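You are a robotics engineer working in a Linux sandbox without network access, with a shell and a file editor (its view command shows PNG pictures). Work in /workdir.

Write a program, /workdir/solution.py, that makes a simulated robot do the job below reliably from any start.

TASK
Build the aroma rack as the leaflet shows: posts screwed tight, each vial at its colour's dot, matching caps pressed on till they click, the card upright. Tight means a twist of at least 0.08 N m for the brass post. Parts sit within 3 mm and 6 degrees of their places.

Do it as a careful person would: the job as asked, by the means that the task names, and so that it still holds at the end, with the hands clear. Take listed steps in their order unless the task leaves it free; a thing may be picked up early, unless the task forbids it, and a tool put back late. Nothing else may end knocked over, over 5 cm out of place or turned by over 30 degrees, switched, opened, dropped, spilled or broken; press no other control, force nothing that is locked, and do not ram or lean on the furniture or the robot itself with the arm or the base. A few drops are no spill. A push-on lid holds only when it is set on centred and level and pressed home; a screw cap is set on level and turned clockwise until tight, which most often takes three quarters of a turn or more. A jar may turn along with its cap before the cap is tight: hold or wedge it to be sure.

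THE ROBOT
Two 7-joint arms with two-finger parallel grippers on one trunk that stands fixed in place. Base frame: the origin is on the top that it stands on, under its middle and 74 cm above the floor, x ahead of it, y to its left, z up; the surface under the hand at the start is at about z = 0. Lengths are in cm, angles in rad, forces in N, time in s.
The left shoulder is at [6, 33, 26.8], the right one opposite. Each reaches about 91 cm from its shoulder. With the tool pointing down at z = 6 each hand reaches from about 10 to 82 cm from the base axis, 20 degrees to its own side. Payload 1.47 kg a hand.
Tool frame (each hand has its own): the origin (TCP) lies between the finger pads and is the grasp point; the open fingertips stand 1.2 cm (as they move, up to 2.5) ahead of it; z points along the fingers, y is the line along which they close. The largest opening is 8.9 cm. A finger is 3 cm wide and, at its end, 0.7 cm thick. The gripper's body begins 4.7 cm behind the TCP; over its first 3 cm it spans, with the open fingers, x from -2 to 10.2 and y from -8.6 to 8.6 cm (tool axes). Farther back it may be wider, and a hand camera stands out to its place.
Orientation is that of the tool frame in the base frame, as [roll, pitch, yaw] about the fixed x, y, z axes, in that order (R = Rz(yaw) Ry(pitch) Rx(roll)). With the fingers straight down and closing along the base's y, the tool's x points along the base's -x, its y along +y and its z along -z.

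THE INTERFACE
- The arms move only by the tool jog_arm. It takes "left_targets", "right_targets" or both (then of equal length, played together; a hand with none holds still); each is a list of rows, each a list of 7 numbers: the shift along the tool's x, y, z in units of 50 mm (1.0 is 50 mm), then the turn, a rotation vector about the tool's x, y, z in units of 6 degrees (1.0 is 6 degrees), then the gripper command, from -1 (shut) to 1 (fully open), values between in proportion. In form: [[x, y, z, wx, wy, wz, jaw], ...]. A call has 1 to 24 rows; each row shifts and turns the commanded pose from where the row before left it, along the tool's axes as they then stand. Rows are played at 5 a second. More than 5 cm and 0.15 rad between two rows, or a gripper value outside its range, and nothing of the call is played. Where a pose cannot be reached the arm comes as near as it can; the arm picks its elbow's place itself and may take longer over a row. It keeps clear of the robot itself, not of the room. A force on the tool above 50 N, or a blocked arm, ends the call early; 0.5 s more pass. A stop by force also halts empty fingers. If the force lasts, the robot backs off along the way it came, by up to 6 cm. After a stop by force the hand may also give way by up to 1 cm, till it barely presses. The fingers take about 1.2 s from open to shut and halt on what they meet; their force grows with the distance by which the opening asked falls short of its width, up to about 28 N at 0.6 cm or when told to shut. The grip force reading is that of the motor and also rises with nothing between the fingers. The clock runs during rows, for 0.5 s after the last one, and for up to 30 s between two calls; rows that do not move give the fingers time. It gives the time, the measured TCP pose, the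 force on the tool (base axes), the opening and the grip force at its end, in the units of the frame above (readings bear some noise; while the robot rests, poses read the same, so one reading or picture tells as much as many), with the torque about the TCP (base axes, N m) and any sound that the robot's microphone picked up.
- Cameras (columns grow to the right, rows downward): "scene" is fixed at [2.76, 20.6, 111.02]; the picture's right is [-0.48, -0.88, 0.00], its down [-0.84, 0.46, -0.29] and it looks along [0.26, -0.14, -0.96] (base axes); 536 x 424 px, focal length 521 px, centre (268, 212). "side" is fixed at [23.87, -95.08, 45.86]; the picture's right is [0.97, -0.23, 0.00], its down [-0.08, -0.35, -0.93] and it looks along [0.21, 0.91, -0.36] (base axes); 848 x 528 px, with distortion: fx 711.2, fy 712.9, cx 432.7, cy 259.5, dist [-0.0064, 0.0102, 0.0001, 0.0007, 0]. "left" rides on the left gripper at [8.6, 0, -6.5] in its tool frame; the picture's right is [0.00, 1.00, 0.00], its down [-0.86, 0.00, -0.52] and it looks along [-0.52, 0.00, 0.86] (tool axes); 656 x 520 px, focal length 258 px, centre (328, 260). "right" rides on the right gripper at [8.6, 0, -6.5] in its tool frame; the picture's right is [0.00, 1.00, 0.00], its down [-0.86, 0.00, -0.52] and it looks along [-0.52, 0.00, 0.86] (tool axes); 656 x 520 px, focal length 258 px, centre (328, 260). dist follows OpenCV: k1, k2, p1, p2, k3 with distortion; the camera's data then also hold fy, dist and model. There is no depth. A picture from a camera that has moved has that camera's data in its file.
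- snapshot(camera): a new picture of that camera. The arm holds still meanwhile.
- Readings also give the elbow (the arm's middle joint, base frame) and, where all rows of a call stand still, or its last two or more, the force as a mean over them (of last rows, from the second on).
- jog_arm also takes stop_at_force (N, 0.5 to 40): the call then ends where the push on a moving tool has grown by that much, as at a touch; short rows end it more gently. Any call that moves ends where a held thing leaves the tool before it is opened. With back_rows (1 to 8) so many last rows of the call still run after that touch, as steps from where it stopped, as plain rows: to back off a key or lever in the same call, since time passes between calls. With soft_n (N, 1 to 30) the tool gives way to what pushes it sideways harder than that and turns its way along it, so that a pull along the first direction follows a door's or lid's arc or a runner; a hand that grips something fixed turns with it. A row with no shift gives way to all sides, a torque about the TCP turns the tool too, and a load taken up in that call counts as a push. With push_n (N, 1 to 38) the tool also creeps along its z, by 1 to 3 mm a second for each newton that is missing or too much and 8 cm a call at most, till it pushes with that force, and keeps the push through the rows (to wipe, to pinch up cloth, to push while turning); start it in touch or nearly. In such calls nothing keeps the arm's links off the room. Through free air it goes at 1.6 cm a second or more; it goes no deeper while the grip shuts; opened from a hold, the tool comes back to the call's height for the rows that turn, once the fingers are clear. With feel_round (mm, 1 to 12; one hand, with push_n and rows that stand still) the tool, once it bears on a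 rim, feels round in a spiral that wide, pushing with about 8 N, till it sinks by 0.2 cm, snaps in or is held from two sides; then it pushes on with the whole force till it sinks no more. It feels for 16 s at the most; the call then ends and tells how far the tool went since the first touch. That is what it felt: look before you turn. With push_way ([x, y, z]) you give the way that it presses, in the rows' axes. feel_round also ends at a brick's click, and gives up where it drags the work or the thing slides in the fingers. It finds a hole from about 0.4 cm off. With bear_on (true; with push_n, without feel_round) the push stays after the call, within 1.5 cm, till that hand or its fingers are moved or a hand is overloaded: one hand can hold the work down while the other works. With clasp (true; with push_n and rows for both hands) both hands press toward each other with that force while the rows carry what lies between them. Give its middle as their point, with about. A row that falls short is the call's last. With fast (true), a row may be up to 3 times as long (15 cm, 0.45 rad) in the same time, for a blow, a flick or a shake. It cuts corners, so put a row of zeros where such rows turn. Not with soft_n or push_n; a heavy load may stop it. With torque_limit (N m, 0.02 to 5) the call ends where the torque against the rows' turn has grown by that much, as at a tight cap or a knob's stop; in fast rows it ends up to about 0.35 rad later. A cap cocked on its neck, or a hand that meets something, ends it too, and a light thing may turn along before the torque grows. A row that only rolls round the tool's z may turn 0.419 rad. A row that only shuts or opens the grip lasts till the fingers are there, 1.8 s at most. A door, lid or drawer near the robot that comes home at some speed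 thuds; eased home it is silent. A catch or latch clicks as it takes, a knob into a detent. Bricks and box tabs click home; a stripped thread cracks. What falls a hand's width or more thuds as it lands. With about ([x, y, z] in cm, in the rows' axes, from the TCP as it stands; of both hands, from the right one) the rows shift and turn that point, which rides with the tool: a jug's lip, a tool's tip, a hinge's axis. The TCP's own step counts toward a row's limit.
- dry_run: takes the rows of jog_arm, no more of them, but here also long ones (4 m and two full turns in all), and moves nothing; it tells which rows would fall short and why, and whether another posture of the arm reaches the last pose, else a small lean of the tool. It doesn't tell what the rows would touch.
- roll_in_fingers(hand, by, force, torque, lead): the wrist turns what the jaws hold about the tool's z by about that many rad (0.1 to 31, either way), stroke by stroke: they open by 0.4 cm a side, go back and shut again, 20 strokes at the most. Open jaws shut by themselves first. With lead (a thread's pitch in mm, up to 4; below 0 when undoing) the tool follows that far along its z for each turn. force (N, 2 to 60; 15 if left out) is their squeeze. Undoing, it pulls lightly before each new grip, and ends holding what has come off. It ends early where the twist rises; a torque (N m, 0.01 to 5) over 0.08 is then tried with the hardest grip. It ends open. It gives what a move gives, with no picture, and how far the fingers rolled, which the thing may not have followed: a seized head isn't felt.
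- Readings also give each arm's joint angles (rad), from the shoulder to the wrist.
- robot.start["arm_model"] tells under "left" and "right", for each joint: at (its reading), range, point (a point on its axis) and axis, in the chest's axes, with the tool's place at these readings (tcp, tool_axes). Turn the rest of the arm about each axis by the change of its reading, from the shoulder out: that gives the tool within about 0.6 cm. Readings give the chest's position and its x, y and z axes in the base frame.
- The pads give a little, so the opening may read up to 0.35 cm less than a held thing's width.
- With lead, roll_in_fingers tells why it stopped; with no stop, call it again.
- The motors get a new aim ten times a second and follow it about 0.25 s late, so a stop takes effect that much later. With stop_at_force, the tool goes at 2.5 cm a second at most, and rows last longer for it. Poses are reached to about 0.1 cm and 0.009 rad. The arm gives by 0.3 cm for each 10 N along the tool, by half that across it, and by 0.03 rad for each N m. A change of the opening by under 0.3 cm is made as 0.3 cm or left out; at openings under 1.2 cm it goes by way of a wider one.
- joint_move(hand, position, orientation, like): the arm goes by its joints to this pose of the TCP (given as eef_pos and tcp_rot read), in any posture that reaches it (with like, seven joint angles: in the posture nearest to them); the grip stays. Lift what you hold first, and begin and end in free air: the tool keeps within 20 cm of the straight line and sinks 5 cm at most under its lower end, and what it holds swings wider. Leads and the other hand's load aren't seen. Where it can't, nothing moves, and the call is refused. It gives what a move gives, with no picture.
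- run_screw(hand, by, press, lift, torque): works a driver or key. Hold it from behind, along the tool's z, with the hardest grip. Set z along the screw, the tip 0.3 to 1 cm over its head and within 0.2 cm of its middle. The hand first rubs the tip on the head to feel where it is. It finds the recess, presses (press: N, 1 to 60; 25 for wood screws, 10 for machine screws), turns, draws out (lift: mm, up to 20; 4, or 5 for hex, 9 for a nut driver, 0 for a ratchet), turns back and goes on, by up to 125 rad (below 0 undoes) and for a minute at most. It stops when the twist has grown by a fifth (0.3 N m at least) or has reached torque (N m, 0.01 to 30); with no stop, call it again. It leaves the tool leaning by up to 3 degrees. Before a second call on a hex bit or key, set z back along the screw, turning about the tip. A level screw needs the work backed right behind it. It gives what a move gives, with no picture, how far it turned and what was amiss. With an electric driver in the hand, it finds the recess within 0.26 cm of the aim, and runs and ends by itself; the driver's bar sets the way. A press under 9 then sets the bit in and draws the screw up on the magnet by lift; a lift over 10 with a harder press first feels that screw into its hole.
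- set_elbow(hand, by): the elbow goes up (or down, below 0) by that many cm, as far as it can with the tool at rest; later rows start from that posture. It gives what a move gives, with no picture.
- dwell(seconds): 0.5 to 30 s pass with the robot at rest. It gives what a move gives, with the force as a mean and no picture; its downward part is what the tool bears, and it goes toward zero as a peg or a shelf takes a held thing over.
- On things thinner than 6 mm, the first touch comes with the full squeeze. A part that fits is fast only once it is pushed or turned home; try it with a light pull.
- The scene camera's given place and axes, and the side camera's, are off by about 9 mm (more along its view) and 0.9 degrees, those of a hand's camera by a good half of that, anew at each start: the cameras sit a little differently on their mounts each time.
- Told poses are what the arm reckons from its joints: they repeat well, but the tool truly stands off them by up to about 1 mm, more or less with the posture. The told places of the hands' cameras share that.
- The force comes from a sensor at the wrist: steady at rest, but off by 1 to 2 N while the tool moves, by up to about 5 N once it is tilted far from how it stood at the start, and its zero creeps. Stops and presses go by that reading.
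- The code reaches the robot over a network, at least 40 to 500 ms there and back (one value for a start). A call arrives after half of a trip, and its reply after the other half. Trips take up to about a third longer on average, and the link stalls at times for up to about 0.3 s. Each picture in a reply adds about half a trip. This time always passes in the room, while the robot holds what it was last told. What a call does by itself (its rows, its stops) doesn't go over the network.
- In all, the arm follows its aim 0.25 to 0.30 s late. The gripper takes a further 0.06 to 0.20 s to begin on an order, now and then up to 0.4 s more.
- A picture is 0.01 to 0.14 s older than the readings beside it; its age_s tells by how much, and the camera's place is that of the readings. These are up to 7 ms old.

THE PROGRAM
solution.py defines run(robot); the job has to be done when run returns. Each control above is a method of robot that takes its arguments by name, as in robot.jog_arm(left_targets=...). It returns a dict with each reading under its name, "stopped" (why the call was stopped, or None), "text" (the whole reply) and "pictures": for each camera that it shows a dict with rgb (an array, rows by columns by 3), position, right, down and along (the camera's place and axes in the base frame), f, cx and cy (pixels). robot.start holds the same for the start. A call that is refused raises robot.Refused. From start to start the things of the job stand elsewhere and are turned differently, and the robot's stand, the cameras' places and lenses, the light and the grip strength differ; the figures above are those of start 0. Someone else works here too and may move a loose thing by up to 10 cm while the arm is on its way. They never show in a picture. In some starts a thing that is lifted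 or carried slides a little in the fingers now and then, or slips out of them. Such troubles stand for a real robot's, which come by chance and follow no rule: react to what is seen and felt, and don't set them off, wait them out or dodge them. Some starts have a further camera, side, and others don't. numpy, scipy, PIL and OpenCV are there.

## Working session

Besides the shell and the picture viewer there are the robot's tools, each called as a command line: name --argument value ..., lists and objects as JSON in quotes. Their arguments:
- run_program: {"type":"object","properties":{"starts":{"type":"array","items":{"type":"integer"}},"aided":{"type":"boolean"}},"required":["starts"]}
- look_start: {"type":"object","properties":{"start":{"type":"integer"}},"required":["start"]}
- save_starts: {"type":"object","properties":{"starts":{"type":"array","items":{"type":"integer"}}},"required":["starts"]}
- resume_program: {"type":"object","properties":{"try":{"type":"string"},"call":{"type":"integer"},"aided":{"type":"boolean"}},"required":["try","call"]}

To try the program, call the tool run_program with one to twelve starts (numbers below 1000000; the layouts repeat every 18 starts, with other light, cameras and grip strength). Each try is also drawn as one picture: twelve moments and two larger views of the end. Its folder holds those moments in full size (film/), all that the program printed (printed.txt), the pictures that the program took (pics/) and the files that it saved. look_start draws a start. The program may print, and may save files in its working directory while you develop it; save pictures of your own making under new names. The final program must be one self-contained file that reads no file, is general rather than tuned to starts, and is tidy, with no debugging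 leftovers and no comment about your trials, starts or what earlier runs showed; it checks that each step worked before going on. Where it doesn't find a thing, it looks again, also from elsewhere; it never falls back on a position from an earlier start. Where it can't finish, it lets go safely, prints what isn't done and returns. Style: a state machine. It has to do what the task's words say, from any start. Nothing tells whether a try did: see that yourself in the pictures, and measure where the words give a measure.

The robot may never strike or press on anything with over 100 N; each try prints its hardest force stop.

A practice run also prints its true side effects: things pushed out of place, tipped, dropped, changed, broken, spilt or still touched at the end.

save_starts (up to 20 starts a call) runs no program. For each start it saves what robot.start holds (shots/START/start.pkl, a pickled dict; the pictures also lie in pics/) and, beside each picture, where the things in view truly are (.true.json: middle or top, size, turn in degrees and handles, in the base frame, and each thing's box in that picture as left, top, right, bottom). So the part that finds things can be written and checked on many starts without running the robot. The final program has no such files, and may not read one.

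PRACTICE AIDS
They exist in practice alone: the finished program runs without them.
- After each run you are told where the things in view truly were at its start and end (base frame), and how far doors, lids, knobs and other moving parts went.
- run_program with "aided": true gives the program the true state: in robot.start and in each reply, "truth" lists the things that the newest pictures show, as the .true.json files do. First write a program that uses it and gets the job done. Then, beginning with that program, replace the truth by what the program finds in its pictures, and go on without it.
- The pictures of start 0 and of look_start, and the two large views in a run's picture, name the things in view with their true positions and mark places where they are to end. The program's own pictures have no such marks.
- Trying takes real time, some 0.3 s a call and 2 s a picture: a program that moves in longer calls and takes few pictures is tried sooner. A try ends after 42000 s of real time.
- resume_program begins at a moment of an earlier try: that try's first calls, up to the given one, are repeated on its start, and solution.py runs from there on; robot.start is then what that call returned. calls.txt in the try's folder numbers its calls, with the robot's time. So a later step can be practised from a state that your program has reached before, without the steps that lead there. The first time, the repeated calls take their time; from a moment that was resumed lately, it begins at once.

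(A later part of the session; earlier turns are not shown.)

```bash
cd /workdir; cat src/j_hands.py
```

```text
# ---------------------------------------------------------------------------------------------
# Taking and setting down
# ---------------------------------------------------------------------------------------------

TOUCH = 5.0
# Fingers that shut from wider than this swing forward so far that they would ram the ground if they missed.
WIDE_GRIP = 5.0
# How far a held part may have moved: as the fingers shut, while they hold it, and once it has slid.
# The axes are those of the finger pads, with z downward.
SHUT_DOUBT = np.array([0.03, 0.03, 0.003, 0.003, 0.003, 0.003])
HELD_DOUBT = np.array([0.003, 0.003, 0.05, 0.001, 0.003, 0.001])
SLID_DOUBT = np.array([0.02, 0.003, 0.15, 0.001, 0.02, 0.001])
SLIDES = [(slide, 0) for slide in (0.35, 0.8, 1.3, 1.9)]
SWINGS = [(0.2, swing * DEG) for swing in symmetric(2, 5, 9, 14, 20)]
# How each part may slide down and swing between the pads; a cap may also creep up, and the card is gauged by touch.
MISHAPS = {"base": SLIDES + SWINGS, "rail": SLIDES + SWINGS, "post": SLIDES, "vial": SLIDES,
           "cap": SLIDES + [(-0.5, 0)]}
# The offsets, along and across the pads, at which a part that has caught on a rim is lowered again; a card that
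# is held by its edges only has to find the line of its slot.
FEELERS = [np.zeros(3)] + [radius * level((first + angle) * DEG) for radius, first in
                           ((0.1, 0), (0.2, 0), (0.2, 45), (0.3, 0)) for angle in (0, 180, 90, 270)]
EDGE_FEELERS = [0.065 * step * EX for step in symmetric(*range(8))]
HOLDER_DEPTHS = {"post": RING_HEIGHT, "vial": CUP_HEIGHT, "card": CARD_STAND[2]}


class Hands:
    """Takes a part, carries it and sets it down, looking and feeling at each step."""

    def __init__(self, body, eyes):
        self.body, self.eyes, self.world = body, eyes, eyes.world
        self.grips = GripPlanner(body.planner)
        self.part = self.carry = self.hand = self.origin = self.width = self.score = None

    @property
    def is_holding(self):
        return self.hand is not None and self.body.load[self.hand] is not None

    @property
    def is_by_edges(self):
        return self.part.kind == "card" and self.carry.grip.width == CARD[0]

    def matched(self, frame, like):
        """The part's pose, turned about its own symmetry to be nearest to the other pose."""
        if self.part.kind in PAINTED:
            return pose(frame[:3, 3], align(like[:3, 2], frame[:3, 2]) @ like[:3, :3])
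        return min(frame @ symmetries(self.part.kind), key=lambda option: gap(option, like)[1])

    def tool_for(self, frame):
        return frame @ inverse(self.body.load[self.hand][1])

    def held_pose(self):
        return self.body.tool(self.hand) @ self.body.load[self.hand][1]

    def height_over(self, frame):
        return self.held_pose()[2, 3] - frame[2, 3]

    def approach(self, part, carry):
        """Brings the open fingers down around the part, having looked again where it is."""
        body, eyes, hand, grip, way = self.body, self.eyes, carry.hand, carry.grip, carry.pick
        self.part, self.carry, self.hand = part, carry, hand
        cramped = body.planner.arm_gap(hand, way.posture[None], OPEN)[0] < 0
        body.reach(hand, shifted(way.tool, way.rise * EZ), way.posture, grip.opening if cramped else OPEN)
        views = [eyes.snap(hand)]
        eyes.review(views, [part])
        if not eyes.confirm(part, views, SURE / 2 if part.kind in PAINTED else SURE):
            raise Lost(part, "is not at its place")
        tool = self.matched(part.pose, way.frame) @ grip.tool
        if self.grips.squeeze(part, tool[None], grip, 0.04)[0] == np.inf:
            raise Trouble(f"the {part.name} needs another grip")
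        body.jaw[hand] = grip.opening
        body.go(hand, shifted(tool, way.rise * EZ), speed=6, settle=5)
        body.retreat[hand] = body.aim[hand]
        if not body.move(hand, tool, stop_at_force=TOUCH):
            note("touched", body.tool(hand)[:3, 3] - tool[:3, 3], sound(body))
            if not body.reading["stopped"] or gap(body.tool(hand), tool)[0] > 0.25:
                raise Lost(part, "could not be reached")
            body.go(hand, shifted(body.aim[hand], 0.08 * EZ))
        close = [eyes.snap(hand)]
        if eyes.in_view(part, close) > 0.25:
            if eyes.refit(part, close)[0] < SURE / 3 or not eyes.confirm(part, views + close, SURE / 2):
                raise Lost(part, "has left its place")
        self.origin = self.matched(part.pose, way.frame)
        aside = (self.origin @ grip.tool - body.tool(hand))[:3, 3] * (1, 1, 0)
        if length(aside) > 0.05:
            body.go(hand, shifted(body.aim[hand], aside), stop_at_force=TOUCH)
        if self.is_by_edges:
            room = np.min(body.planner.hand_gaps(body.aim[hand][None], grip.width, [part]))
            body.move(hand, shifted(body.aim[hand], -np.clip(room, 0.15, 0.7) * EZ), speed=1, stop_at_force=TOUCH)
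        body.heard = []

    def lift(self):
        """Shuts the fingers on the part and raises it clear of the things around."""
        body, part, hand, grip = self.body, self.part, self.hand, self.carry.grip
        self.width = body.set_jaw(hand, grip.width - 1.1 if grip.width > WIDE_GRIP else 0.0)
        note("grip", self.width, body.reading[hand + "_grip_force"], body.force(hand))
        if not -min(0.45, grip.width / 2) < self.width - grip.width < 0.25:
            raise Lost(part, "is not between the fingers")
        body.load[hand], self.score = (part, inverse(body.tool(hand)) @ self.origin), 0.0
        self.check_load(SHUT_DOUBT)
        body.go(hand, shifted(body.aim[hand], 2.5 * EZ), speed=4, settle=0)
        body.back_off(hand)
        self.check_load()

    def feel_load(self):
        if self.body.opening(self.hand) < self.width - min(0.4, self.width / 2):
            self.part.last, self.part.pose = middle_of(self.part, self.held_pose()), None
            self.body.load[self.hand] = None
            raise Lost(self.part, "has slipped out of the fingers")

    def check_load(self, doubt=HELD_DOUBT):
        """Makes sure that the part is still held, and finds how it sits in the fingers; gives the view."""
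        self.feel_load()
        part, in_hand = self.body.load[self.hand]
        view, hiders = self.eyes.snap(self.hand), self.world.things([part])
        across = view.tool[:3, 1]
        along = unit(np.cross(EZ, across))
        pinch = pose(apply(view.tool, 1.5 * EZ), np.column_stack([along, across, np.cross(along, across)]))

        def fitted(slide, swing, leeway):
            start = pinch @ pose(slide * EZ, turn(swing * EY)) @ inverse(pinch) @ view.tool @ in_hand
            frame = fit(OUTLINES[part.kind], start, [view], leeway, NEAR, pinch, hiders)
            return merit(part, frame, [view], hiders), frame

        score, frame = fitted(0, 0, doubt)
        if score < min(0.55, self.score - 0.1) and part.kind in MISHAPS:
            best = max((fitted(*mishap, SLID_DOUBT) for mishap in MISHAPS[part.kind]), key=lambda option: option[0])
            score, frame = best if best[0] > score + 0.18 else (score, frame)
        found = inverse(view.tool) @ frame
        note("in hand", score, found[:3, 3] - in_hand[:3, 3],
             turn_vector(found[:3, :3] @ in_hand[:3, :3].T) / DEG, self.body.opening(self.hand), part=part, frame=frame)
        self.body.load[self.hand], part.pose, self.score = (part, found), frame, score
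        return view

    def bring(self, way):
        """Carries the part to the top of the way down and gives a view from there."""
        body, hand = self.body, self.hand
        body.reach(hand, shifted(way.tool, way.rise * EZ), way.posture)
        body.rest()
        body.retreat[hand] = body.aim[hand]
        return self.check_load()

    def lower(self, frame, entry, home):
        """Lowers the part from over a rim that is entry above the pose until it bears less than home above it."""
        body, hand = self.body, self.hand
        across = unit(body.tool(hand)[:3, 1] * (1, 1, 0))
        feelers = EDGE_FEELERS if self.is_by_edges else FEELERS
        for x, y, _ in feelers if entry else feelers[:1]:
            goal = shifted(self.tool_for(frame), x * np.cross(EZ, across) + y * across)
            for height, speed in ((entry + 0.5, 3), (-0.9, 1.5)):
                unhindered = body.move(hand, shifted(goal, height * EZ), speed=speed, stop_at_force=TOUCH)
                self.feel_load()
            if unhindered:
                raise Trouble(f"the {self.part.name} finds nothing to rest on")
            note("lowered", (round(float(x), 2), round(float(y), 2)), body.tool(hand)[:3, 3] - goal[:3, 3], body.force(hand), sound(body))
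            if self.height_over(frame) > home:
                self.check_load()
            if self.height_over(frame) < home:
                return
            body.go(hand, shifted(body.aim[hand], max(0.3, entry + 0.6 - self.height_over(frame)) * EZ), speed=3)
        raise Trouble(f"the {self.part.name} does not go down to its place")

    def gauge(self, frame):
        """Feels how far down the part hangs by setting it on flat ground, where it has the given pose."""
        body, hand = self.body, self.hand
        above = shifted(self.tool_for(frame), self.height_over(frame) * EZ)
        if body.move(hand, above, shifted(self.tool_for(frame), -1.0 * EZ), stop_at_force=TOUCH):
            self.feel_load()
            raise Trouble(f"the {self.part.name} does not touch down")
        note("gauged", self.height_over(frame), sound(body))
        body.load[hand] = self.part, inverse(body.tool(hand)) @ shifted(self.held_pose(), -self.height_over(frame) * EZ)

    def release(self, frame):
        self.body.set_jaw(self.hand, self.carry.grip.opening)
        self.body.load[self.hand] = None
        self.body.take_aim(self.hand)
        self.world.place(self.part, frame)

    def set_down(self, way, frame, entry=0.0):
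        """Carries the held part to a free place, lowers it until it bears and lets go."""
        hand, part = self.hand, self.part
        self.eyes.review([self.bring(way)], [part])
        self.lower(frame, entry, 0.8)
        self.release(frame)
        self.body.back_off(hand)
        if not self.eyes.confirm(part, [self.eyes.snap(hand)]):
            raise Lost(part, "did not stay where it was set")

    def put_back(self):
        """Sets the held part down where it was taken from."""
        self.feel_load()
        entry = 0.0 if is_lying(self.origin) else HOLDER_DEPTHS.get(self.part.kind, 0.0)
        self.set_down(self.carry.pick, self.origin, entry)

    def put_aside(self):
        """Lowers the held part where the hand is until it bears on something, and lets go."""
        body, hand = self.body, self.hand
        if body.retreat[hand] is None:
            body.retreat[hand] = body.aim[hand]
        body.move(hand, shifted(body.aim[hand], -self.held_pose()[2, 3] * EZ), stop_at_force=TOUCH)
        self.release(self.held_pose())
        self.part.doubted = True

    def poise(self, part, stroke, aside=0.0):
        """Brings the shut fingertips over the start of a stroke and looks whether the part is still there."""
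        body, hand, way = self.body, stroke.hand, stroke.pick
        self.part, self.carry, self.hand = part, stroke, hand
        body.reach(hand, shifted(way.tool, way.rise * EZ + aside), way.posture, 0.0)
        if not self.eyes.confirm(part, [self.eyes.snap(hand)], SURE / 2) or gap(part.pose, way.frame)[0] > 0.6:
            raise Lost(part, "is not at its place")
        body.retreat[hand] = body.aim[hand]

    def draw(self, part, stroke):
        """Lays the shut fingertips lightly on the part and draws them along, so that it rolls or slides with them."""
        body, hand, start = self.body, stroke.hand, stroke.pick.tool
        way, inward = unit((stroke.place.frame - stroke.pick.frame)[:3, 3]), start[:3, 2]
        self.poise(part, stroke, STEP_BACK * way * (part.kind in PAINTED))
        part.doubted = True
        body.go(hand, shifted(start, -0.6 * inward), stop_at_force=TOUCH)
        if body.move(hand, shifted(start, 0.4 * inward), speed=0.4, stop_at_force=TOUCH / 2):
            raise Lost(part, "is not under the fingertips")
        note("laid on", (body.tool(hand) - start)[:3, 3] @ inward, body.force(hand), sound(body))
        pressed = shifted(body.aim[hand], 0.3 * inward)
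        end = shifted(pressed, (stroke.place.tool - start)[:3, 3])
        body.move(hand, pressed, pressed, end, shifted(end, 2.0 * (way + EZ)), speed=5)
        part.pose = stroke.place.frame
        body.back_off(hand)

    def push(self, part, stroke):
        """Slides the part along with the shut fingertips; it has to be looked at afresh afterward."""
        body, hand, way = self.body, stroke.hand, stroke.pick
        self.poise(part, stroke)
        if not body.move(hand, way.tool, stop_at_force=TOUCH) and gap(body.tool(hand), way.tool)[0] > 0.25:
            raise Lost(part, "could not be reached")
        shift = (stroke.place.tool - way.tool)[:3, 3]
        body.move(hand, shifted(body.aim[hand], shift), speed=2, stop_at_force=TOUCH)
        share = (body.tool(hand) - way.tool)[:3, 3] @ shift / (shift @ shift)
        note("pushed", share, (body.tool(hand) - way.tool)[:3, 3], body.force(hand), sound(body))
        part.pose, part.doubted = between(way.frame, stroke.place.frame, share), True
        body.go(hand, shifted(body.aim[hand], -0.1 * share * shift), speed=4)
        body.back_off(hand)

    def withdraw(self):
        """Opens an empty hand that is down among the things and lifts it clear."""
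        if self.hand is not None and self.body.retreat[self.hand] is not None:
            self.body.set_jaw(self.hand, self.carry.grip.opening)
            self.body.back_off(self.hand)
```

```bash
cd /workdir; sed -n 60,406p src/i_grip.py
```

```text
    for (shift, depth, cost), sense in itertools.product(((0, 0.6, 1.5), (1.0, 0.45, 2), (-1.0, 0.45, 2)), (1, -1)):
        rotation = np.column_stack([sense * EY, sense * EZ, EX])
        grips += with_plays(cost, np.array([depth, shift, HEIGHTS[kind] / 2]), rotation, HEIGHTS[kind])
    return grips if HEIGHTS[kind] < OPEN - 1 else []


def flat_grips(kind, lowest, offsets, pitches, extra=0.0):
    """Grips from above across the width of the base, the rail or the card."""
    grips = []
    for (rank, x), pitch, yaw in itertools.product(enumerate(offsets), pitches, (0, math.pi)):
        tips = np.array([x, 0, lowest + PAD_HALF * abs(math.sin(pitch * DEG))])
        grips += with_plays(extra + abs(pitch) / 20 + 0.3 * rank, tips, tool_down(yaw, pitch * DEG), WIDTHS[kind])
    return grips


def edge_grips(heights, pitches):
    """Grips on the side edges of a card that lies with its y up; those with pitch > 0 serve once it is upright too."""
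    grips = []
    for (rank, pitch), (order, height), sense in itertools.product(enumerate(pitches), enumerate(heights), (1, -1)):
        forward = -EY * math.cos(pitch * DEG) - EZ * math.sin(pitch * DEG)
        tips = height * EZ + (PAD_HALF * abs(math.sin(pitch * DEG)) - 0.04) * EY
        rotation = np.column_stack([np.cross(sense * EX, forward), sense * EX, forward])
        grips += with_plays(0.4 * rank + 0.2 * order, tips, rotation, CARD[0])
    return grips


def symmetries(kind, angles=range(0, 360, 15)):
    angles = angles if kind in PAINTED else (0,) if kind == "base" else (0, 180)
    return np.array([flat_pose(0, 0, 0, angle * DEG) for angle in angles])


def top_spots(part):
    """Solid spots on the upper face of the rail or the card, middle first; none unless the part lies about flat."""
    axis, asides = (2, symmetric(2.2, 6.6, 11.0)) if part.kind == "rail" else (1, (0.0,))
    up = part.pose[:3, axis] * np.sign(part.pose[2, axis])
    if part.kind in PAINTED or up[2] < 0.88:
        return []
    return [middle_of(part) + SHAPES[part.kind][0].half[axis] * up + aside * part.pose[:3, 0] for aside in asides]


def spun_level(frame):
    """The pose of a round part that lies, turned about its axis so that its y is level."""
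    across = unit(np.cross(EZ, frame[:3, 2]))
    return pose(frame[:3, 3], np.column_stack([np.cross(across, frame[:3, 2]), across, frame[:3, 2]]))


BASE_OFFSETS = (1, 3, -1, 5, -3, 7, -5)
# Grips with which a part goes into its seat, and for round parts those to stand it up or lay it down.
SEAT_GRIPS = {
    "base": flat_grips("base", 0.4, BASE_OFFSETS, symmetric(0, 15, 30))
    + flat_grips("base", 1.12, BASE_OFFSETS, symmetric(0, 15), 1.5),
    "rail": flat_grips("rail", 0.16, symmetric(0, 2.2, 4.4, 6.6), (0,)),
    "card": flat_grips("card", 5.5, (0,), symmetric(0, 15, 30)),
    "post": end_grips("post", 1.7, (0,)),
    "vial": end_grips("vial", 7.0, symmetric(0, 15, 30)),
    "cap": end_grips("cap", 0.25, (0,))}
STAND_GRIPS = {
    "post": end_grips("post", 1.7, symmetric(0, 15, 30, 45)) + side_grips("post", (3.2, 2.4), (65, 50, 78), 65),
    "vial": end_grips("vial", 6.0, symmetric(0, 15, 30, 45))
    + side_grips("vial", (6.0, 7.0, 5.0, 7.8), (65, 50, 78), 65),
    "cap": end_grips("cap", 0.25, symmetric(0, 15, 30, 45, 60)) + tipping_grips(np.eye(4))
    + end_grips("cap", 0.2, symmetric(2, 12, 22, 32), 0.9)}
LAY_HEIGHTS = {"post": (2.2, 3.3, 1.0, 4.3, 0.0), "cap": (0.85,),
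               "vial": (4.6, 3.6, 5.6, 2.6, 6.6, 1.6, 7.6, 0.8, 8.3, 0.0, 9.0)}
LAY_GRIPS = {kind: side_grips(kind, heights, (90, 75, 105, 60, 120, 45, 135), 90) + lengthwise_grips(kind)
             for kind, heights in LAY_HEIGHTS.items()}
LAY_GRIPS["cap"] += tipping_grips(pose(CAP_HEIGHT * EZ, turn(EY * math.pi)))
LAY_GRIPS["card"] = edge_grips((4.5, 2.5, 6.5, 1.0, 8.0), symmetric(0, 20, 40))
EDGE_GRIPS = edge_grips((6.5, 4.5), (30, 18, 45))
# The shut fingertips slide a part along by lying on top of it or by standing behind it.
ON_TOP, BEHIND = Grip(0.0, None, 0.0, 0.0), Grip(1.0, None, 0.0, 0.0)
DETOUR, STEP_BACK, ROLL_RISE = 2.5, 3.0, 6.0


class GripPlanner:
    """Finds a hand and a grip with which a part can be both taken and set where it has to go."""

    def __init__(self, planner):
        self.planner, self.world = planner, planner.world
        self.avoid, self.failures, self.moved_from = [], Counter(), defaultdict(list)

    def shun(self, part, carry, way):
        """Makes a way that has failed, and the hand that tried it, dearer for later plans."""
        self.avoid.append(way.tool)
        self.failures[part, carry.hand] += 1

    def rise(self, part, frame):
        """How far over this pose the hand, with the part or without, is clear of the things around."""
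        middle = middle_of(part, frame)
        around = {"base": 22, "rail": 17}.get(part.kind, 9)
        tops = [solid.frame[2, 3] + solid.extent[2] for solid in self.world.things([part])
                if solid.distance(np.array([*middle[:2], solid.frame[2, 3]])) < around]
        return max([6.0] + [top + 2.8 - min(frame[2, 3], middle[2]) for top in tops])

    def squeeze(self, part, tools, grip, least=0.14):
        """What it costs that the hand comes near things on its way down to the tools; inf if too near."""
        costs = 5 * np.abs(tools[:, 2, 1])
        costs[(np.abs(tools[:, 2, 1]) > 0.4) | (tools[:, 2, 2] > -0.15)] = np.inf
        for failed in self.avoid:
            costs += 1.5 * (np.abs(tools - failed)[:, :3].max(1) < (0.3, 0.3, 0.3, 0.6)).all(1)
        for width, heights in ((grip.width, (0,)), (grip.opening, (0,)), (grip.opening, (0, 1, 2.2, 3.5, 5, 7))):
            todo = np.flatnonzero(costs < np.inf)
            if len(todo):
                line = np.stack([shifted(tools[todo], height * EZ) for height in heights], 1)
                ground, others = (gaps.min(1) for gaps in self.planner.hand_gaps(line, width, [part]))
                fits = (ground > least - 0.06) & (others > least)
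                costs[todo] += np.where(fits, 2 * np.maximum(0, 0.7 - others) ** 2, np.inf)
        return costs

    def open_ways(self, part, places, grip, facing=None):
        """The ways down to the places, given as (cost, pose), on which the hand has room.

        The card's faces look alike, but it is turned round only where it has to be taken by its edges.
        """
        ways = []
        for cost, frame in places:
            if part.kind in PAINTED and is_lying(frame):
                frames = spun_level(frame) @ symmetries(part.kind, np.add.outer((0, 180), (0, 7, -7, 15, -15)).ravel())
            else:
                frames = frame @ symmetries(part.kind)[:1 if grip.width == CARD[1] else None]
            tools, rise = frames @ grip.tool, self.rise(part, frame)
            costs = cost + self.squeeze(part, tools, grip)
            if facing is not None:
                costs += 0.1 * np.clip(((tools[:, :3, 3] - facing) * tools[:, :3, 0])[:, :2].sum(1), 0, 12)
            ways += [Way(*way, rise, None) for way in zip(costs, frames, tools) if way[0] < np.inf]
        return sorted(ways, key=lambda way: way.cost)[:60]

    def best_way(self, hand, ways, opening):
        lines = np.array([[shifted(way.tool, share * way.rise * EZ) for share in (1, 0.5, 0)] for way in ways])
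        postures, costs = self.planner.postures(hand, lines, opening)
        costs += [way.cost for way in ways]
        best = int(np.argmin(costs))
        return ways[best]._replace(cost=costs[best], posture=postures[best])

    def carry(self, part, goals, grips, facing=None):
        """The cheapest carry of the part to one of the goals, given as (cost, pose); None if there is none."""
        best = None
        for grip in sorted(grips, key=lambda grip: grip.cost):
            if best is not None and best.cost < grip.cost + 0.6:
                break
            picks = self.open_ways(part, [(0.0, part.pose)], grip)
            places = self.open_ways(part, goals, grip, facing) if picks else []
            for hand in HANDS if places else ():
                pick = self.best_way(hand, picks, grip.opening)
                if pick.cost < np.inf:
                    place = self.best_way(hand, places, grip.opening)
                    cost = grip.cost + pick.cost + place.cost + 0.5 * self.failures[part, hand]
                    if cost < (np.inf if best is None else best.cost):
                        best = Carry(cost, hand, grip, pick, place)
        return best

    def room_for(self, part, frames, margin):
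        """The gap, up to the margin, that the part would have to other things at each of the poses."""
        return clearance(self.world.things([part]) + self.world.frame + self.world.room(),
                         place_spheres(frames, COVERS[part.kind]), margin)

    def stands(self, part, near, count=3):
        """Free places on the board, as (cost, pose), to stand a round part on; close to the point is cheap."""
        world = self.world
        frames = world.board @ np.array([flat_pose(x, y, BOARD_TOP)
                                         for x in range(-12, 13, 2) for y in range(-34, 35, 2)])
        points = frames[:, :3, 3]
        costs = 0.01 * np.linalg.norm(points - near, axis=1) + 0.4 * (6 - self.room_for(part, frames, 6.0))
        costs += 0.03 * np.abs(points[:, 0] - 35) + 0.02 * np.maximum(0, np.abs(points[:, 1]) - 20)
        chosen = []
        for index in np.argsort(costs):
            if len(chosen) < count and all(length(points[index] - points[other]) > 7 for other in chosen):
                chosen.append(index)
        return [(costs[index] - costs.min(), frames[index]) for index in chosen]

    def couches(self, part, near):
        """Free places, as (cost, pose), to lay a round part or the card down on; none is like one that it has had.

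        A round part is best laid across the board, so that it cannot roll off one of the long edges.
        """
        middle, earlier = pose(-HEIGHTS[part.kind] / 2 * EZ), self.moved_from[part]

        def is_new(frame):
            return all(length(middle_of(part, frame) - middle_of(part, old)) > 5 or frame[:3, 2] @ old[:3, 2] < 0.6
                       for old in earlier + [part.pose])

        places = [(cost + len(earlier) + 0.8 * abs(math.sin(yaw)) * (part.kind in PAINTED),
                   lying_pose(frame[:3, 3] + WIDTHS[part.kind] / 2 * EZ, yaw) @ middle)
                  for cost, frame in self.stands(part, near, 2 + len(earlier)) for yaw in np.arange(0, 360, 45) * DEG]
        return [(cost, frame) for cost, frame in places
                if is_new(frame) and self.room_for(part, frame[None], 1.0)[0] > 0.3]

    def bed_costs(self, frames):
        """How ill each pose suits the base: it has to lie wholly on the board, clear of things and in easy reach."""
        corners = place_spheres(frames, sphere_grid((-19, 19), (-3.9, 3.9), (0,), 0))[..., :3]
        gaps, rows = self.room_for(self.world.base, frames, 4.0), frames @ (ROW_X, 0, 0, 1)
        swept = place_spheres(frames, sphere_grid((ROW_X - PIN_HOLE_X, ROW_X + PIN_HOLE_X), (ROW_Y,), (9.5,), 5.5))
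        gaps = np.minimum(gaps, 4 * clearance(self.world.things([self.world.base]) + self.world.frame, swept, 1.0))
        costs = 0.5 * (4 - gaps) + 0.12 * np.abs(rows[:, 0] - 30) + 0.03 * np.abs(rows[:, 1]) + np.abs(frames[:, 0, 0])
        return np.where(self.world.on_board(corners, 0.3).all(1) & (gaps > 0.8), costs, np.inf)

    def beds(self, count=6):
        """The best places for the base, as (cost, pose)."""
        world = self.world
        yaw = math.copysign(math.pi / 2, heading((inverse(world.board) @ world.base.pose)[:3, 0]))
        frames = world.board @ np.array([flat_pose(x, y, BOARD_TOP, yaw + skew * DEG) for x in range(-11, 11)
                                         for y in range(-12, 13, 2) for skew in symmetric(0, 10, 20)])
        costs = self.bed_costs(frames)
        return [(costs[index], frames[index]) for index in np.argsort(costs)[:count] if costs[index] < np.inf]

    def base_carry(self):
        """A carry that puts the base flat on the board in easy reach; None if it lies well enough."""
        base, beds = self.world.base, self.beds()
        here = self.bed_costs(base.pose[None])[0] if tilt(base.pose) < 0.7 * DEG else np.inf
        if not beds or here < beds[0][0] + 1.0:
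            return None
        carry = self.carry(base, beds, SEAT_GRIPS["base"])
        if carry is None and here == np.inf:
            raise Hopeless("the base cannot be gripped")
        return carry

    def next_carry(self, part, seats):
        """The next carry on the part's way to a seat: that seat, or None for a place in between, and the carry."""
        base, kind, options = self.world.base.pose, part.kind, []
        grips = SEAT_GRIPS[kind] if part.pose[2, 2] > 0.7 else []
        stopovers = [(self.stands, STAND_GRIPS), (self.couches, LAY_GRIPS)] if kind in PAINTED else []
        if kind == "card" and tilt(part.pose) > 10 * DEG:
            grips, stopovers = grips + EDGE_GRIPS, [(self.couches, LAY_GRIPS)]
        for seat in seats:
            carry = self.carry(part, [(0.0, base @ seat)], grips, apply(base, (ROW_X, 0, 0)))
            options += [(carry.cost, seat, carry)] if carry else []
        detour, near = DETOUR if options else 0.0, (part.pose[:3, 3] + apply(base, seats[0][:3, 3])) / 2
        for goals, grips in stopovers:
            if all(option[0] > detour + 0.5 for option in options):
                carry = self.carry(part, goals(part, near), grips[kind])
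                options += [(carry.cost + detour, None, carry)] if carry else []
            detour += DETOUR
        return min(options, key=lambda option: option[0], default=(0, None, None))[1:]

    def shifts(self, part):
        """Level shifts, as (cost, shift), that would slide a hemmed-in part into the open; the best come first."""
        world, frame = self.world, part.pose
        along = frame[:3, 2] if is_lying(frame) else frame[:3, 0]
        if part.kind not in PAINTED or not is_lying(frame):
            ways = [(0.4 * (angle % 90 > 0), level(heading(along) + angle * DEG)) for angle in range(0, 360, 30)]
        else:
            ways = [(0.8 * (skew != 0), level(heading(along) + (back + skew) * DEG))
                    for back in (0, 180) for skew in symmetric(0, 20)]
        options = []
        for (cost, way), far in itertools.product(ways, (4, 7, 11, 16)):
            path = np.array([shifted(frame, step * way) for step in range(far + 1)])
            over_ground = clearance(world.ground(), place_spheres(path, COVERS[part.kind]))
            gaps = np.minimum(self.room_for(part, path, 5.0), 5 + 20 * over_ground)
            end = middle_of(part, path[-1])[:2]
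            graze = max(0.0, min(gaps[0], 0) - gaps.min() - 0.25)
            if graze < 0.6 and ((TABLE_LOW + 10 < end) & (end < TABLE_HIGH - 10)).all():
                cost += 10 * graze + 0.12 * far + 3 * (part is world.rail and not self.frees_rail(path[-1]))
                options.append((cost - self.room_for(part, path[-1:], 4.0)[0], far * way))
        return sorted(options, key=lambda option: option[0])

    def frees_rail(self, frame):
        """Whether the fingers would get around the rail if it lay flat at this place."""
        flat = flat_pose(*frame[:2, 3], float(self.world.floor(frame[:3, 3])), heading(frame[:3, 0]))
        return any(self.open_ways(self.world.rail, [(0.0, flat)], grip) for grip in SEAT_GRIPS["rail"])

    def behind(self, part, way):
        """Where the fingertips start to push the part that way; None if they would pass over it."""
        body = place_spheres(part.pose, COVERS[part.kind])
        ahead = body[:, :3] @ way - body[:, 3]
        *rear, radius = body[ahead < ahead.min() + 0.2].mean(0)
        tips = rear - (radius + 2.3) * way
        floor = self.world.floor(tips + np.outer((-1.5, 0, 1.5), way)).max()
        tips[2] = max(rear[2] - 0.35, floor + 0.28)
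        return tips if floor < rear[2] + 0.2 else None

    def strokes(self, part):
        """The ways to slide the part into the open, as (cost, grip, fingertips' start, shift); the best come first."""
        options = []
        for cost, shift in self.shifts(part):
            options += [(cost + 0.3 * rank, ON_TOP, tips, shift) for rank, tips in enumerate(top_spots(part))]
            tips = self.behind(part, unit(shift))
            options += [] if tips is None else [(cost + BEHIND.cost, BEHIND, tips, shift)]
        return sorted(options, key=lambda option: option[0])

    def slide(self, part):
        """A stroke of the shut fingertips that slides the part into the open, as a carry; None if there is none."""
        leans = [lean for lean in itertools.product(symmetric(0, 15, 30), repeat=2) if math.hypot(*lean) < 35]
        turns = np.array([pose(rotation=tool_down(yaw * DEG, pitch * DEG, roll * DEG))
                          for yaw in range(0, 360, 30) for pitch, roll in leans])
        turns = turns @ pose(-reach_of_tips(0.0) * EZ)
        fingers = place_spheres(turns, hand_spheres(0.0))
        turns[:, 2, 3] -= (fingers[..., 2] - fingers[..., 3]).min(1)
        rise, best = self.rise(part, part.pose), None
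        for cost, grip, tips, shift in self.strokes(part):
            if best is not None and best.cost < cost + 1:
                break
            starts, stroke = flat_pose(*tips, heading(shift)) @ turns, shift + 1.5 * unit(shift) * (grip is BEHIND)
            costs = cost + 4 * (1 + starts[:, 2, 2]) + np.abs(starts[:, :3, 0] @ unit(shift))
            costs += 6 * np.abs(starts[:, 2, 0]) * (grip is ON_TOP)
            for failed in self.avoid:
                costs += 1.5 * (np.linalg.norm(starts[:, :3, 3] - failed[:3, 3], axis=1) < 1.5)
            steps = [(height * EZ, [part] if grip is ON_TOP else []) for height in (0, 1.5, 3, 5, 7)]
            steps += [(share * stroke + height * EZ, [part]) for share in np.linspace(1, 0.1, 10) for height in (0, 4)]
            for step, without in steps:
                todo = np.flatnonzero(costs < np.inf)
                if len(todo):
                    gaps = np.min(self.planner.hand_gaps(shifted(starts[todo], step), 0.0, without), 0)
                    costs[todo[gaps < 0.15]] = np.inf
            todo = np.argsort(costs)[:min(60, np.isfinite(costs).sum())]
            lines = np.stack([shifted(starts[todo], step)
                              for step in (rise * EZ, 0, stroke / 2, stroke, stroke + rise * EZ)], 1)
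            for hand in HANDS if len(todo) else ():
                postures, strain = self.planner.postures(hand, lines, 0.0)
                strain += costs[todo] + 0.5 * self.failures[part, hand]
                index = np.argmin(strain)
                if strain[index] < (np.inf if best is None else best.cost):
                    ways = [Way(0.0, shifted(part.pose, moved), lines[index, row], rise, postures[index])
                            for moved, row in ((0, 1), (shift, 3))]
                    best = Carry(strain[index], hand, grip, *ways)
        return best

    def roll(self, part):
        """A stroke of the shut fingertips over a round part by a wall that rolls it out; None if there is none.

        The hand reaches no farther than is known to be free, so its margins are checked a step back from the wall.
        """
        if part.kind not in PAINTED or not is_lying(part.pose):
            return None
        radius, middle = WIDTHS[part.kind] / 2, apply(part.pose, SHAPES[part.kind][0].frame[:3, 3])
        across = unit(np.cross(EZ, part.pose[:3, 2]))
        gaps = clearance(self.world.walls(), np.array([[(*middle + step * across, 0)] for step in (-1, 1)]), 12)
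        if abs(gaps[1] - gaps[0]) < 1.0:
            return None
        way, free, carries = across * np.sign(gaps[1] - gaps[0]), max(radius, gaps.mean() - 1.3), []
        for lean, swing, sense in itertools.product(np.radians((23, 27)), np.radians(symmetric(0, 11, 22)), (1, -1)):
            slope = way * math.cos(lean) - EZ * math.sin(lean)
            normal = np.cross(slope, np.cross(EZ, way))
            reach = min(2.7, (free + radius * math.sin(lean) - 0.2) / math.cos(lean))
            tips = middle + (radius + 0.6 * abs(swing)) * normal + (PAD_HALF - reach) * slope
            rotation = turn(swing * slope) @ np.column_stack([sense * slope, np.cross(sense * slope, normal), -normal])
            start = pose(tips - reach_of_tips(0.0) * rotation[:, 2], rotation)
            end, spheres = shifted(start, 0.85 * reach * (way + slope)), place_spheres(start, hand_spheres(0.0))
            line = shifted([shifted(start, ROLL_RISE * EZ), start, end], STEP_BACK * way)
            if (((middle - spheres[:, :3]) @ way + spheres[:, 3]).max() > free
                    or np.min(self.planner.hand_gaps(line, 0.0, [part])) < 0.05):
                continue
            for hand in HANDS:
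                (posture,), (cost,) = self.planner.postures(hand, line[None], 0.0)
                ways = [Way(0.0, shifted(part.pose, moved * way), tool, ROLL_RISE, posture)
                        for moved, tool in ((0, start), (reach, end))]
                carries.append(Carry(cost + 2 * abs(swing) + 0.5 * self.failures[part, hand], hand, ON_TOP, *ways))
        return min((carry for carry in carries if carry.cost < np.inf), key=lambda carry: carry.cost, default=None)
```

```bash
cd /workdir; cat src/e_body.py; ls runs/065_start516; sed -n 85,115p runs/065_start516/calls.txt | cut -c1-260
```

```text
# ---------------------------------------------------------------------------------------------
# Moving
# ---------------------------------------------------------------------------------------------

ROW_SHIFT, ROW_TURN, ROW_TIME, CALL_ROWS = 5.0, 6 * DEG, 0.2, 24


class Body:
    """The robot's controls in terms of poses, with its readings and what each hand holds."""

    def __init__(self, robot, planner):
        self.robot, self.planner = robot, planner
        self.reading, self.heard, self.barred = robot.start, [], []
        self.aim = {hand: self.tool(hand) for hand in HANDS}
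        self.jaw = {hand: OPEN for hand in HANDS}
        self.load = {hand: None for hand in HANDS}
        self.retreat = {hand: None for hand in HANDS}
        self.trail = {hand: [] for hand in HANDS}

    def tool(self, hand):
        rotation = Rotation.from_euler("xyz", self.reading[hand + "_tcp_rot"]).as_matrix()
        return pose(self.reading[hand + "_eef_pos"], rotation)

    def posture(self, hand):
        return np.array(self.reading[hand + "_joint angles"], float)

    def opening(self, hand):
        return self.reading[hand + "_gripper_width"]

    def force(self, hand):
        return np.array(self.reading.get(hand + "_mean force", self.reading[hand + "_contact_force"]), float)

    def call(self, control, **arguments):
        try:
            self.reading = getattr(self.robot, control)(**arguments)
        except self.robot.Refused as refusal:
            raise NoWay(f"{control} was refused: {refusal}") from None
        self.heard += [line for line in self.reading["text"].splitlines() if line.startswith("heard")]
        return self.reading

    def rest(self, seconds=0.5):
        self.call("dwell", seconds=seconds)

    def take_aim(self, hand):
        """Takes the measured pose for the commanded one; right for a hand that nothing pushes."""
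        self.aim[hand] = self.tool(hand)

    def row(self, hand, start, end):
        step = inverse(start) @ end
        jaw = float(np.clip(2 * self.jaw[hand] / OPEN - 1, -1, 1))
        return [*(step[:3, 3] / ROW_SHIFT).tolist(), *(turn_vector(step[:3, :3]) / ROW_TURN).tolist(), jaw]

    def still_rows(self, hand, count):
        return [self.row(hand, np.eye(4), np.eye(4))] * count

    def move(self, hand, *targets, speed=12.0, settle=1, **options):
        """Straight lines through the targets; tells whether they were all played."""
        poses = [self.aim[hand]]
        for target in targets:
            start = poses[-1]
            distance, angle = gap(start, target)
            count = max(1, math.ceil(distance / (speed * ROW_TIME)), math.ceil(angle / min(0.14, speed / 60)))
            poses += [between(start, target, (step + 1) / count) for step in range(count)]
        rows = [self.row(hand, a, b) for a, b in zip(poses, poses[1:])] + self.still_rows(hand, settle)
        for first in range(0, len(rows), CALL_ROWS):
            reply = self.call("jog_arm", **{hand + "_targets": rows[first:first + CALL_ROWS]}, **options)
            if reply["stopped"] or "out of reach" in reply["text"]:
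                self.take_aim(hand)
                return False
        self.aim[hand] = poses[-1]
        return True

    def go(self, hand, *targets, **options):
        """A move through free air, which has to arrive."""
        if not self.move(hand, *targets, **options):
            raise Trouble(f"the {hand} hand was stopped: {self.reading['stopped'] or 'out of reach'}")
        distance, angle = gap(self.tool(hand), self.aim[hand])
        if distance > 0.25 or angle > 0.02:
            self.take_aim(hand)

    def set_jaw(self, hand, opening):
        self.jaw[hand] = opening
        self.call("jog_arm", **{hand + "_targets": self.still_rows(hand, 2)})
        return self.opening(hand)

    def back_off(self, hand):
        """Rises straight up to where the hand began its way down among the things."""
        top, self.retreat[hand] = self.retreat[hand], None
        if top is not None:
            self.go(hand, shifted(self.aim[hand], max(0.0, top[2, 3] - self.aim[hand][2, 3]) * EZ), speed=8)

    def swing(self, hand, posture, target=None, halvings=2):
        """One joint move; where the robot refuses it, it is tried in two halves."""
        tool = self.planner.arms[hand].tool(posture[None])[0] if target is None else target
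        angles = Rotation.from_matrix(tool[:3, :3]).as_euler("xyz")
        try:
            reply = self.call("joint_move", hand=hand, position=tool[:3, 3].tolist(),
                              orientation=angles.tolist(), like=posture.tolist())
        except NoWay:
            if not halvings:
                raise
            self.swing(hand, (self.posture(hand) + posture) / 2, None, halvings - 1)
            return self.swing(hand, posture, target, halvings - 1)
        self.aim[hand] = tool
        if reply["stopped"] or gap(self.tool(hand), tool)[0] > 0.5:
            self.take_aim(hand)
            if "left the tool" in (reply["stopped"] or ""):
                raise Trouble(f"the {hand} hand has lost its load")
            raise Blocked(f"the {hand} arm was stopped: {reply['stopped']}")

    def travel(self, hand, goal, target=None):
        """Brings the arm into the goal posture by joint moves, each checked from where it starts.

        A blocked arm goes back the way it came, and its goal is barred to later looks.
        """
        planner, route = self.planner, []
        self.back_off(hand)
        state = max(self.opening(hand), 1.0), self.load[hand], self.posture(OTHER[hand])
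        for _ in range(12):
            if not route or not planner.is_free(hand, self.posture(hand), route[0], *state):
                route = planner.route(hand, self.posture(hand), goal, self.trail[hand], *state)
            posture = route.pop(0)
            self.trail[hand].append(self.posture(hand))
            try:
                self.swing(hand, posture, None if route else target)
            except Blocked:
                self.barred.append(planner.arms[hand].tool(goal[None])[0, :3, 3])
                self.swing(hand, self.trail[hand].pop())
                raise
            if not route:
                return
        raise NoWay(f"the {hand} arm does not get into its posture")

    def is_parked(self, hand):
        return self.tool(hand)[2, 3] > 55

    def park(self, hand):
        if not self.is_parked(hand):
            self.travel(hand, PARKED)

    def reach(self, hand, target, posture, opening=None):
        """Parks the other arm and brings the tool to the target in the given posture, with that opening."""
        self.park(OTHER[hand])
        if opening is not None and opening < self.jaw[hand]:
            self.back_off(hand)
            self.set_jaw(hand, opening)
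        self.travel(hand, posture, target)
        if opening is not None:
            self.set_jaw(hand, opening)

calls.txt
film
film.png
log.txt
pics
printed.txt
solution.py
state.pkl
85 166.7 s jog_arm
86 167.0 s snapshot
87 170.6 s joint_move
88 171.9 s jog_arm
89 172.2 s snapshot
90 175.5 s jog_arm
91 178.9 s jog_arm
92 179.2 s snapshot
93 181.0 s jog_arm
94 181.3 s snapshot
95 183.1 s jog_arm
96 184.8 s jog_arm
97 185.0 s snapshot
98 187.1 s joint_move
99 189.7 s joint_move
100 192.1 s joint_move
101 193.4 s dwell
102 193.7 s snapshot
103 197.2 s jog_arm
104 198.8 s jog_arm
105 200.5 s jog_arm
106 202.3 s jog_arm
107 202.6 s snapshot
108 204.8 s joint_move
109 208.2 s joint_move
110 210.4 s jog_arm
111 210.7 s snapshot
112 212.9 s jog_arm
113 216.3 s jog_arm
114 216.6 s snapshot
115 218.6 s jog_arm
```

```bash
cd /workdir; grep -n -i -E "PUSH|laid on|stopped|force|TRIAL|pushed|recover" runs/065_start516/log.txt | cut -c1-330 | head -120; cat dev/p19.py
```

```text
5:[79 1352s p24] PUSH rail right True -3.01 [ 4.   -0.13  0.  ] 
7:[85 1387s p25] laid on 0.01 [0.5 0.4 0.4] right joints allow a turn about the tool's z of: [3.665, -2.443] 
9:[93 1400s p27] PUSH rail left True -2.80 [ 4.   -0.13  0.  ] 
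11:[103 1426s p28] laid on -0.02 [ 0.  -0.3  0.5] left joints allow a turn about the tool's z of: [2.618, -4.189] | stops so far: 1, the hardest at 50 N 
13:[111 1440s p30] PUSH rail right True -2.02 [ 4.   -0.13  0.  ] 
15:[120 1466s p31] laid on 0.01 [0.6 0.4 0.2] right joints allow a turn about the tool's z of: [3.665, -2.618] | stops so far: 1, the hardest at 50 N 
17:[128 1480s p33] PUSH rail left True -1.71 [ 4.   -0.13  0.  ] 
19:[138 1510s p34] laid on -0.03 [ 0.1 -0.2  0.3] left joints allow a turn about the tool's z of: [3.316, -4.189] | stops so far: 1, the hardest at 50 N 
21:[146 1524s p36] PUSH rail left True -0.90 [ 4.   -0.13  0.  ] 
23:[152 1546s p37] laid on -0.03 [ 0.  -0.5 -1.1] left joints allow a turn about the tool's z of: [2.269, -3.665] | stops so far: 1, the hardest at 50 N 
51:[224 1664s p57] PUSH rail left True 0.72 [-1.08 -3.85  0.  ] 
53:[233 1690s p58] laid on 0.14 [-0.1 -0.4 -0.7] left joints allow a turn about the tool's z of: [5.061, -2.094] | stops so far: 2, the hardest at 52 N 
77:[297 1803s p76] PUSH rail left True -2.89 [ 7.   -0.21  0.  ] 
79:[306 1825s p77] laid on -0.02 [-0.4 -0.7 -0.8] left joints allow a turn about the tool's z of: [2.618, -3.665] | stops so far: 2, the hardest at 52 N 
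81:[314 1840s p79] PUSH rail right True -2.09 [ 6.98 -0.56  0.  ] 
83:[323 1863s p80] laid on -0.00 [0.8 1.  0.7] right joints allow a turn about the tool's z of: [3.665, -2.443] | stops so far: 2, the hardest at 52 N 
85:[331 1876s p82] PUSH rail left True -1.80 [ 6.98 -0.52  0.  ] 
87:[340 1902s p83] laid on 0.06 [-0.2 -0.5 -1.2] left joints allow a turn about the tool's z of: [2.094, -4.363] | stops so far: 3, the hardest at 58 N 
89:[348 1918s p85] PUSH rail right True -1.29 [ 6.98 -0.52  0.  ] 
91:[357 1943s p86] laid on 0.02 [0.8 1.2 0.7] right joints allow a turn about the tool's z of: [3.665, -2.618] | stops so far: 3, the hardest at 58 N 
93:[365 1957s p88] PUSH rail left True -0.99 [ 6.98 -0.53  0.  ] 
95:[374 1985s p89] laid on -0.02 [-0.5 -0.3 -0.5] left joints allow a turn about the tool's z of: [3.316, -4.189] | stops so far: 3, the hardest at 58 N 
97:[382 1998s p91] PUSH rail right True -0.19 [ 6.98 -0.52  0.  ] 
99:[391 2034s p92] laid on -0.00 [0.9 1.2 0.4] right joints allow a turn about the tool's z of: [4.189, -3.316] | stops so far: 3, the hardest at 58 N 
101:[399 2048s p94] PUSH rail left True 0.11 [ 6.98 -0.55  0.  ] 
103:[408 2086s p95] laid on -0.03 [-0.3 -0.3 -0.9] left joints allow a turn about the tool's z of: [3.316, -4.189] | stops so far: 3, the hardest at 58 N 
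105:[416 2102s p97] PUSH rail right True 0.68 [ 6.98 -0.55  0.  ] 
107:[424 2141s p98] laid on 0.11 [-0.3  0.6  1.4] right joints allow a turn about the tool's z of: [2.443, -4.887] | stops so far: 3, the hardest at 58 N 
131:[490 2255s p116] PUSH rail left True -3.25 [4.   0.07 0.  ] 
133:[499 2277s p117] laid on 0.00 [ 0.  -0.4 -0.8] left joints allow a turn about the tool's z of: [2.618, -3.665] | stops so far: 3, the hardest at 58 N 
135:[507 2292s p119] PUSH rail right True -2.45 [4.   0.05 0.  ] 
138:[518 2318s p120] laid on 0.01 [0.5 0.8 1.8] right joints allow a turn about the tool's z of: [3.665, -2.269] | stops so far: 3, the hardest at 58 N 
140:[526 2330s p122] PUSH rail left True -2.15 [4.   0.05 0.  ] 
142:[536 2357s p123] laid on -0.02 [ 0.1 -0.3 -1. ] left joints allow a turn about the tool's z of: [2.443, -3.665] | stops so far: 4, the hardest at 58 N 
144:[544 2371s p125] PUSH rail right True -1.35 [4.   0.05 0.  ] 
146:[553 2398s p126] laid on -0.00 [0.  0.8 1.7] right joints allow a turn about the tool's z of: [3.84, -2.443] | stops so far: 4, the hardest at 58 N 
148:[561 2412s p128] PUSH rail left True -1.66 [4. 0. 0.] 
150:[571 2438s p129] laid on 0.10 [-0.2  0.1 -0.3] left joints allow a turn about the tool's z of: [2.094, -4.538] | stops so far: 4, the hardest at 58 N 
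201:[704 2678s p166] TROUBLE take the left hand was stopped: stopped in row 4 (left hand): the held thing left the tool; the commanded pose is now the measured one 
269:[881 2980s p216] PUSH rail left True 0.85 [ 0.12 -4.    0.  ] 
271:[890 3006s p217] laid on 0.01 [-0.3  0.1 -0.8] left joints allow a turn about the tool's z of: [6.283, -0.873] | stops so far: 4, the hardest at 58 N 
383:[1183 3515s p299] PUSH rail left True -3.25 [3.99 0.23 0.  ] 
385:[1192 3537s p300] laid on -0.03 [ 0.  -0.1 -0.7] left joints allow a turn about the tool's z of: [2.618, -3.491] | stops so far: 4, the hardest at 58 N 
387:[1200 3551s p302] PUSH rail right True -2.45 [3.99 0.23 0.  ] 
389:[1209 3575s p303] laid on 0.01 [-0.5 -0.2  1.4] right joints allow a turn about the tool's z of: [3.665, -2.269] | stops so far: 4, the hardest at 58 N 
391:[1217 3588s p305] PUSH rail left True -2.15 [3.99 0.23 0.  ] 
393:[1226 3612s p306] laid on -0.04 [-0.1  0.3 -1.3] left joints allow a turn about the tool's z of: [2.443, -3.491] | stops so far: 5, the hardest at 58 N 
395:[1234 3625s p308] PUSH rail right True -1.34 [3.99 0.23 0.  ] 
397:[1243 3651s p309] laid on -0.01 [-0.1 -0.4  1.5] right joints allow a turn about the tool's z of: [3.84, -2.269] | stops so far: 6, the hardest at 58 N 
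399:[1251 3664s p311] PUSH rail left True -1.05 [3.99 0.22 0.  ] 
401:[1260 3694s p312] laid on -0.03 [-0.2  0.3 -0.4] left joints allow a turn about the tool's z of: [2.443, -3.84] | stops so far: 7, the hardest at 58 N 
425:[1322 3803s p330] PUSH rail left True 0.11 [ 2.17 -3.36  0.  ] 
427:[1331 3828s p331] laid on 0.02 [ 0.   0.  -1.3] left joints allow a turn about the tool's z of: [2.618, -4.712] | stops so far: 7, the hardest at 58 N 

def drop_rail(job, rng, trial):
    w, body, hands, part = job.world, job.body, job.hands, job.world.rail
    grips = hands.grips
    carry = grips.carry(part, [(0.0, part.pose)], SEAT_GRIPS['rail'])
    part.seat, part.done = None, False
    job.part, job.carry, job.seat = part, carry, w.free_seats(part)[0]
    hands.approach(part, carry); hands.lift(); hand = carry.hand
    seat = w.base.pose @ job.seat
    for _ in range(30):
        share = [rng.uniform(-0.2, -0.05), rng.uniform(0.03, 0.15), rng.uniform(0.1, 0.4), rng.uniform(0, 0.06), rng.uniform(0.15, 0.35)][trial % 5]
        frame = flat_pose(*(seat[:3, 3] + share * np.array([18, rng.uniform(-14, 14), 0]) + (*rng.normal(0, 0.08, 2), rng.uniform(5, 7))), heading(seat[:3, 0]) + share * rng.uniform(-1.3, 1.3))
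        ways = grips.open_ways(part, [(0.0, frame)], carry.grip)
        if not ways: continue
        way = grips.best_way(hand, [x._replace(rise=0.1) for x in ways], carry.grip.opening)
        if way.cost < np.inf: break
    body.reach(hand, way.tool, way.posture)
    body.jaw[hand] = 5.0
    toward = unit((seat - frame)[:3, 3] * (1, 1, 0)) * (share > 0)
    body.move(hand, shifted(body.aim[hand], 3 * toward + 0.5 * EZ), speed=6, settle=3)
    body.rest(1.0); body.set_jaw(hand, 0.0); body.rest(1.0)
    note('DROP', f'{share:.2f}', frame[:3, 3], [(t['centre'], t['yaw'], t['tilt'], t['foot_top_z']) for t in body.robot._r.snapshot(camera='scene').get('truth', []) if 'rail' in t['name']])

def run(robot):
    spy = Spy(robot); spy.start = dict(robot.start)
    spy.start['pictures'] = {h: robot.snapshot(camera=h)['pictures'][h] for h in HANDS}
    job = Job(spy); TRUTH['eyes'] = job.eyes; w = job.world
    rng = np.random.default_rng(int(robot.start['left_joint angles'][0] * 1000) % 1000 + SEED)
    plain = job.choose
    def choose():
        w.base.done = True
        for post in w.posts:
            if not post.done and post.pose is not None and w.seat_under(post) is not None:
                post.seat, post.done, post.doubted = w.seat_under(post), True, False
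        if w.rail.done: return None
        return plain()
    job.choose = choose
    job.run(); note('END')
    for trial in range(TRIALS):
        if not w.rail.done: break
        job.tries.clear(); job.hemmed_in.clear(); job.hands.grips.avoid.clear(); job.hands.grips.failures.clear()
        try:
            drop_rail(job, rng, trial)
            job.trouble, job.failed = Trouble('slip'), job.insert
        except Trouble as trouble:
            note('HARNESS', trouble); job.trouble, job.failed = trouble, None; w.rail.doubted = True
        job.survey = job.recover
        job.run(); note('END', w.rail.done)
SEED, TRIALS = 1, 14
```

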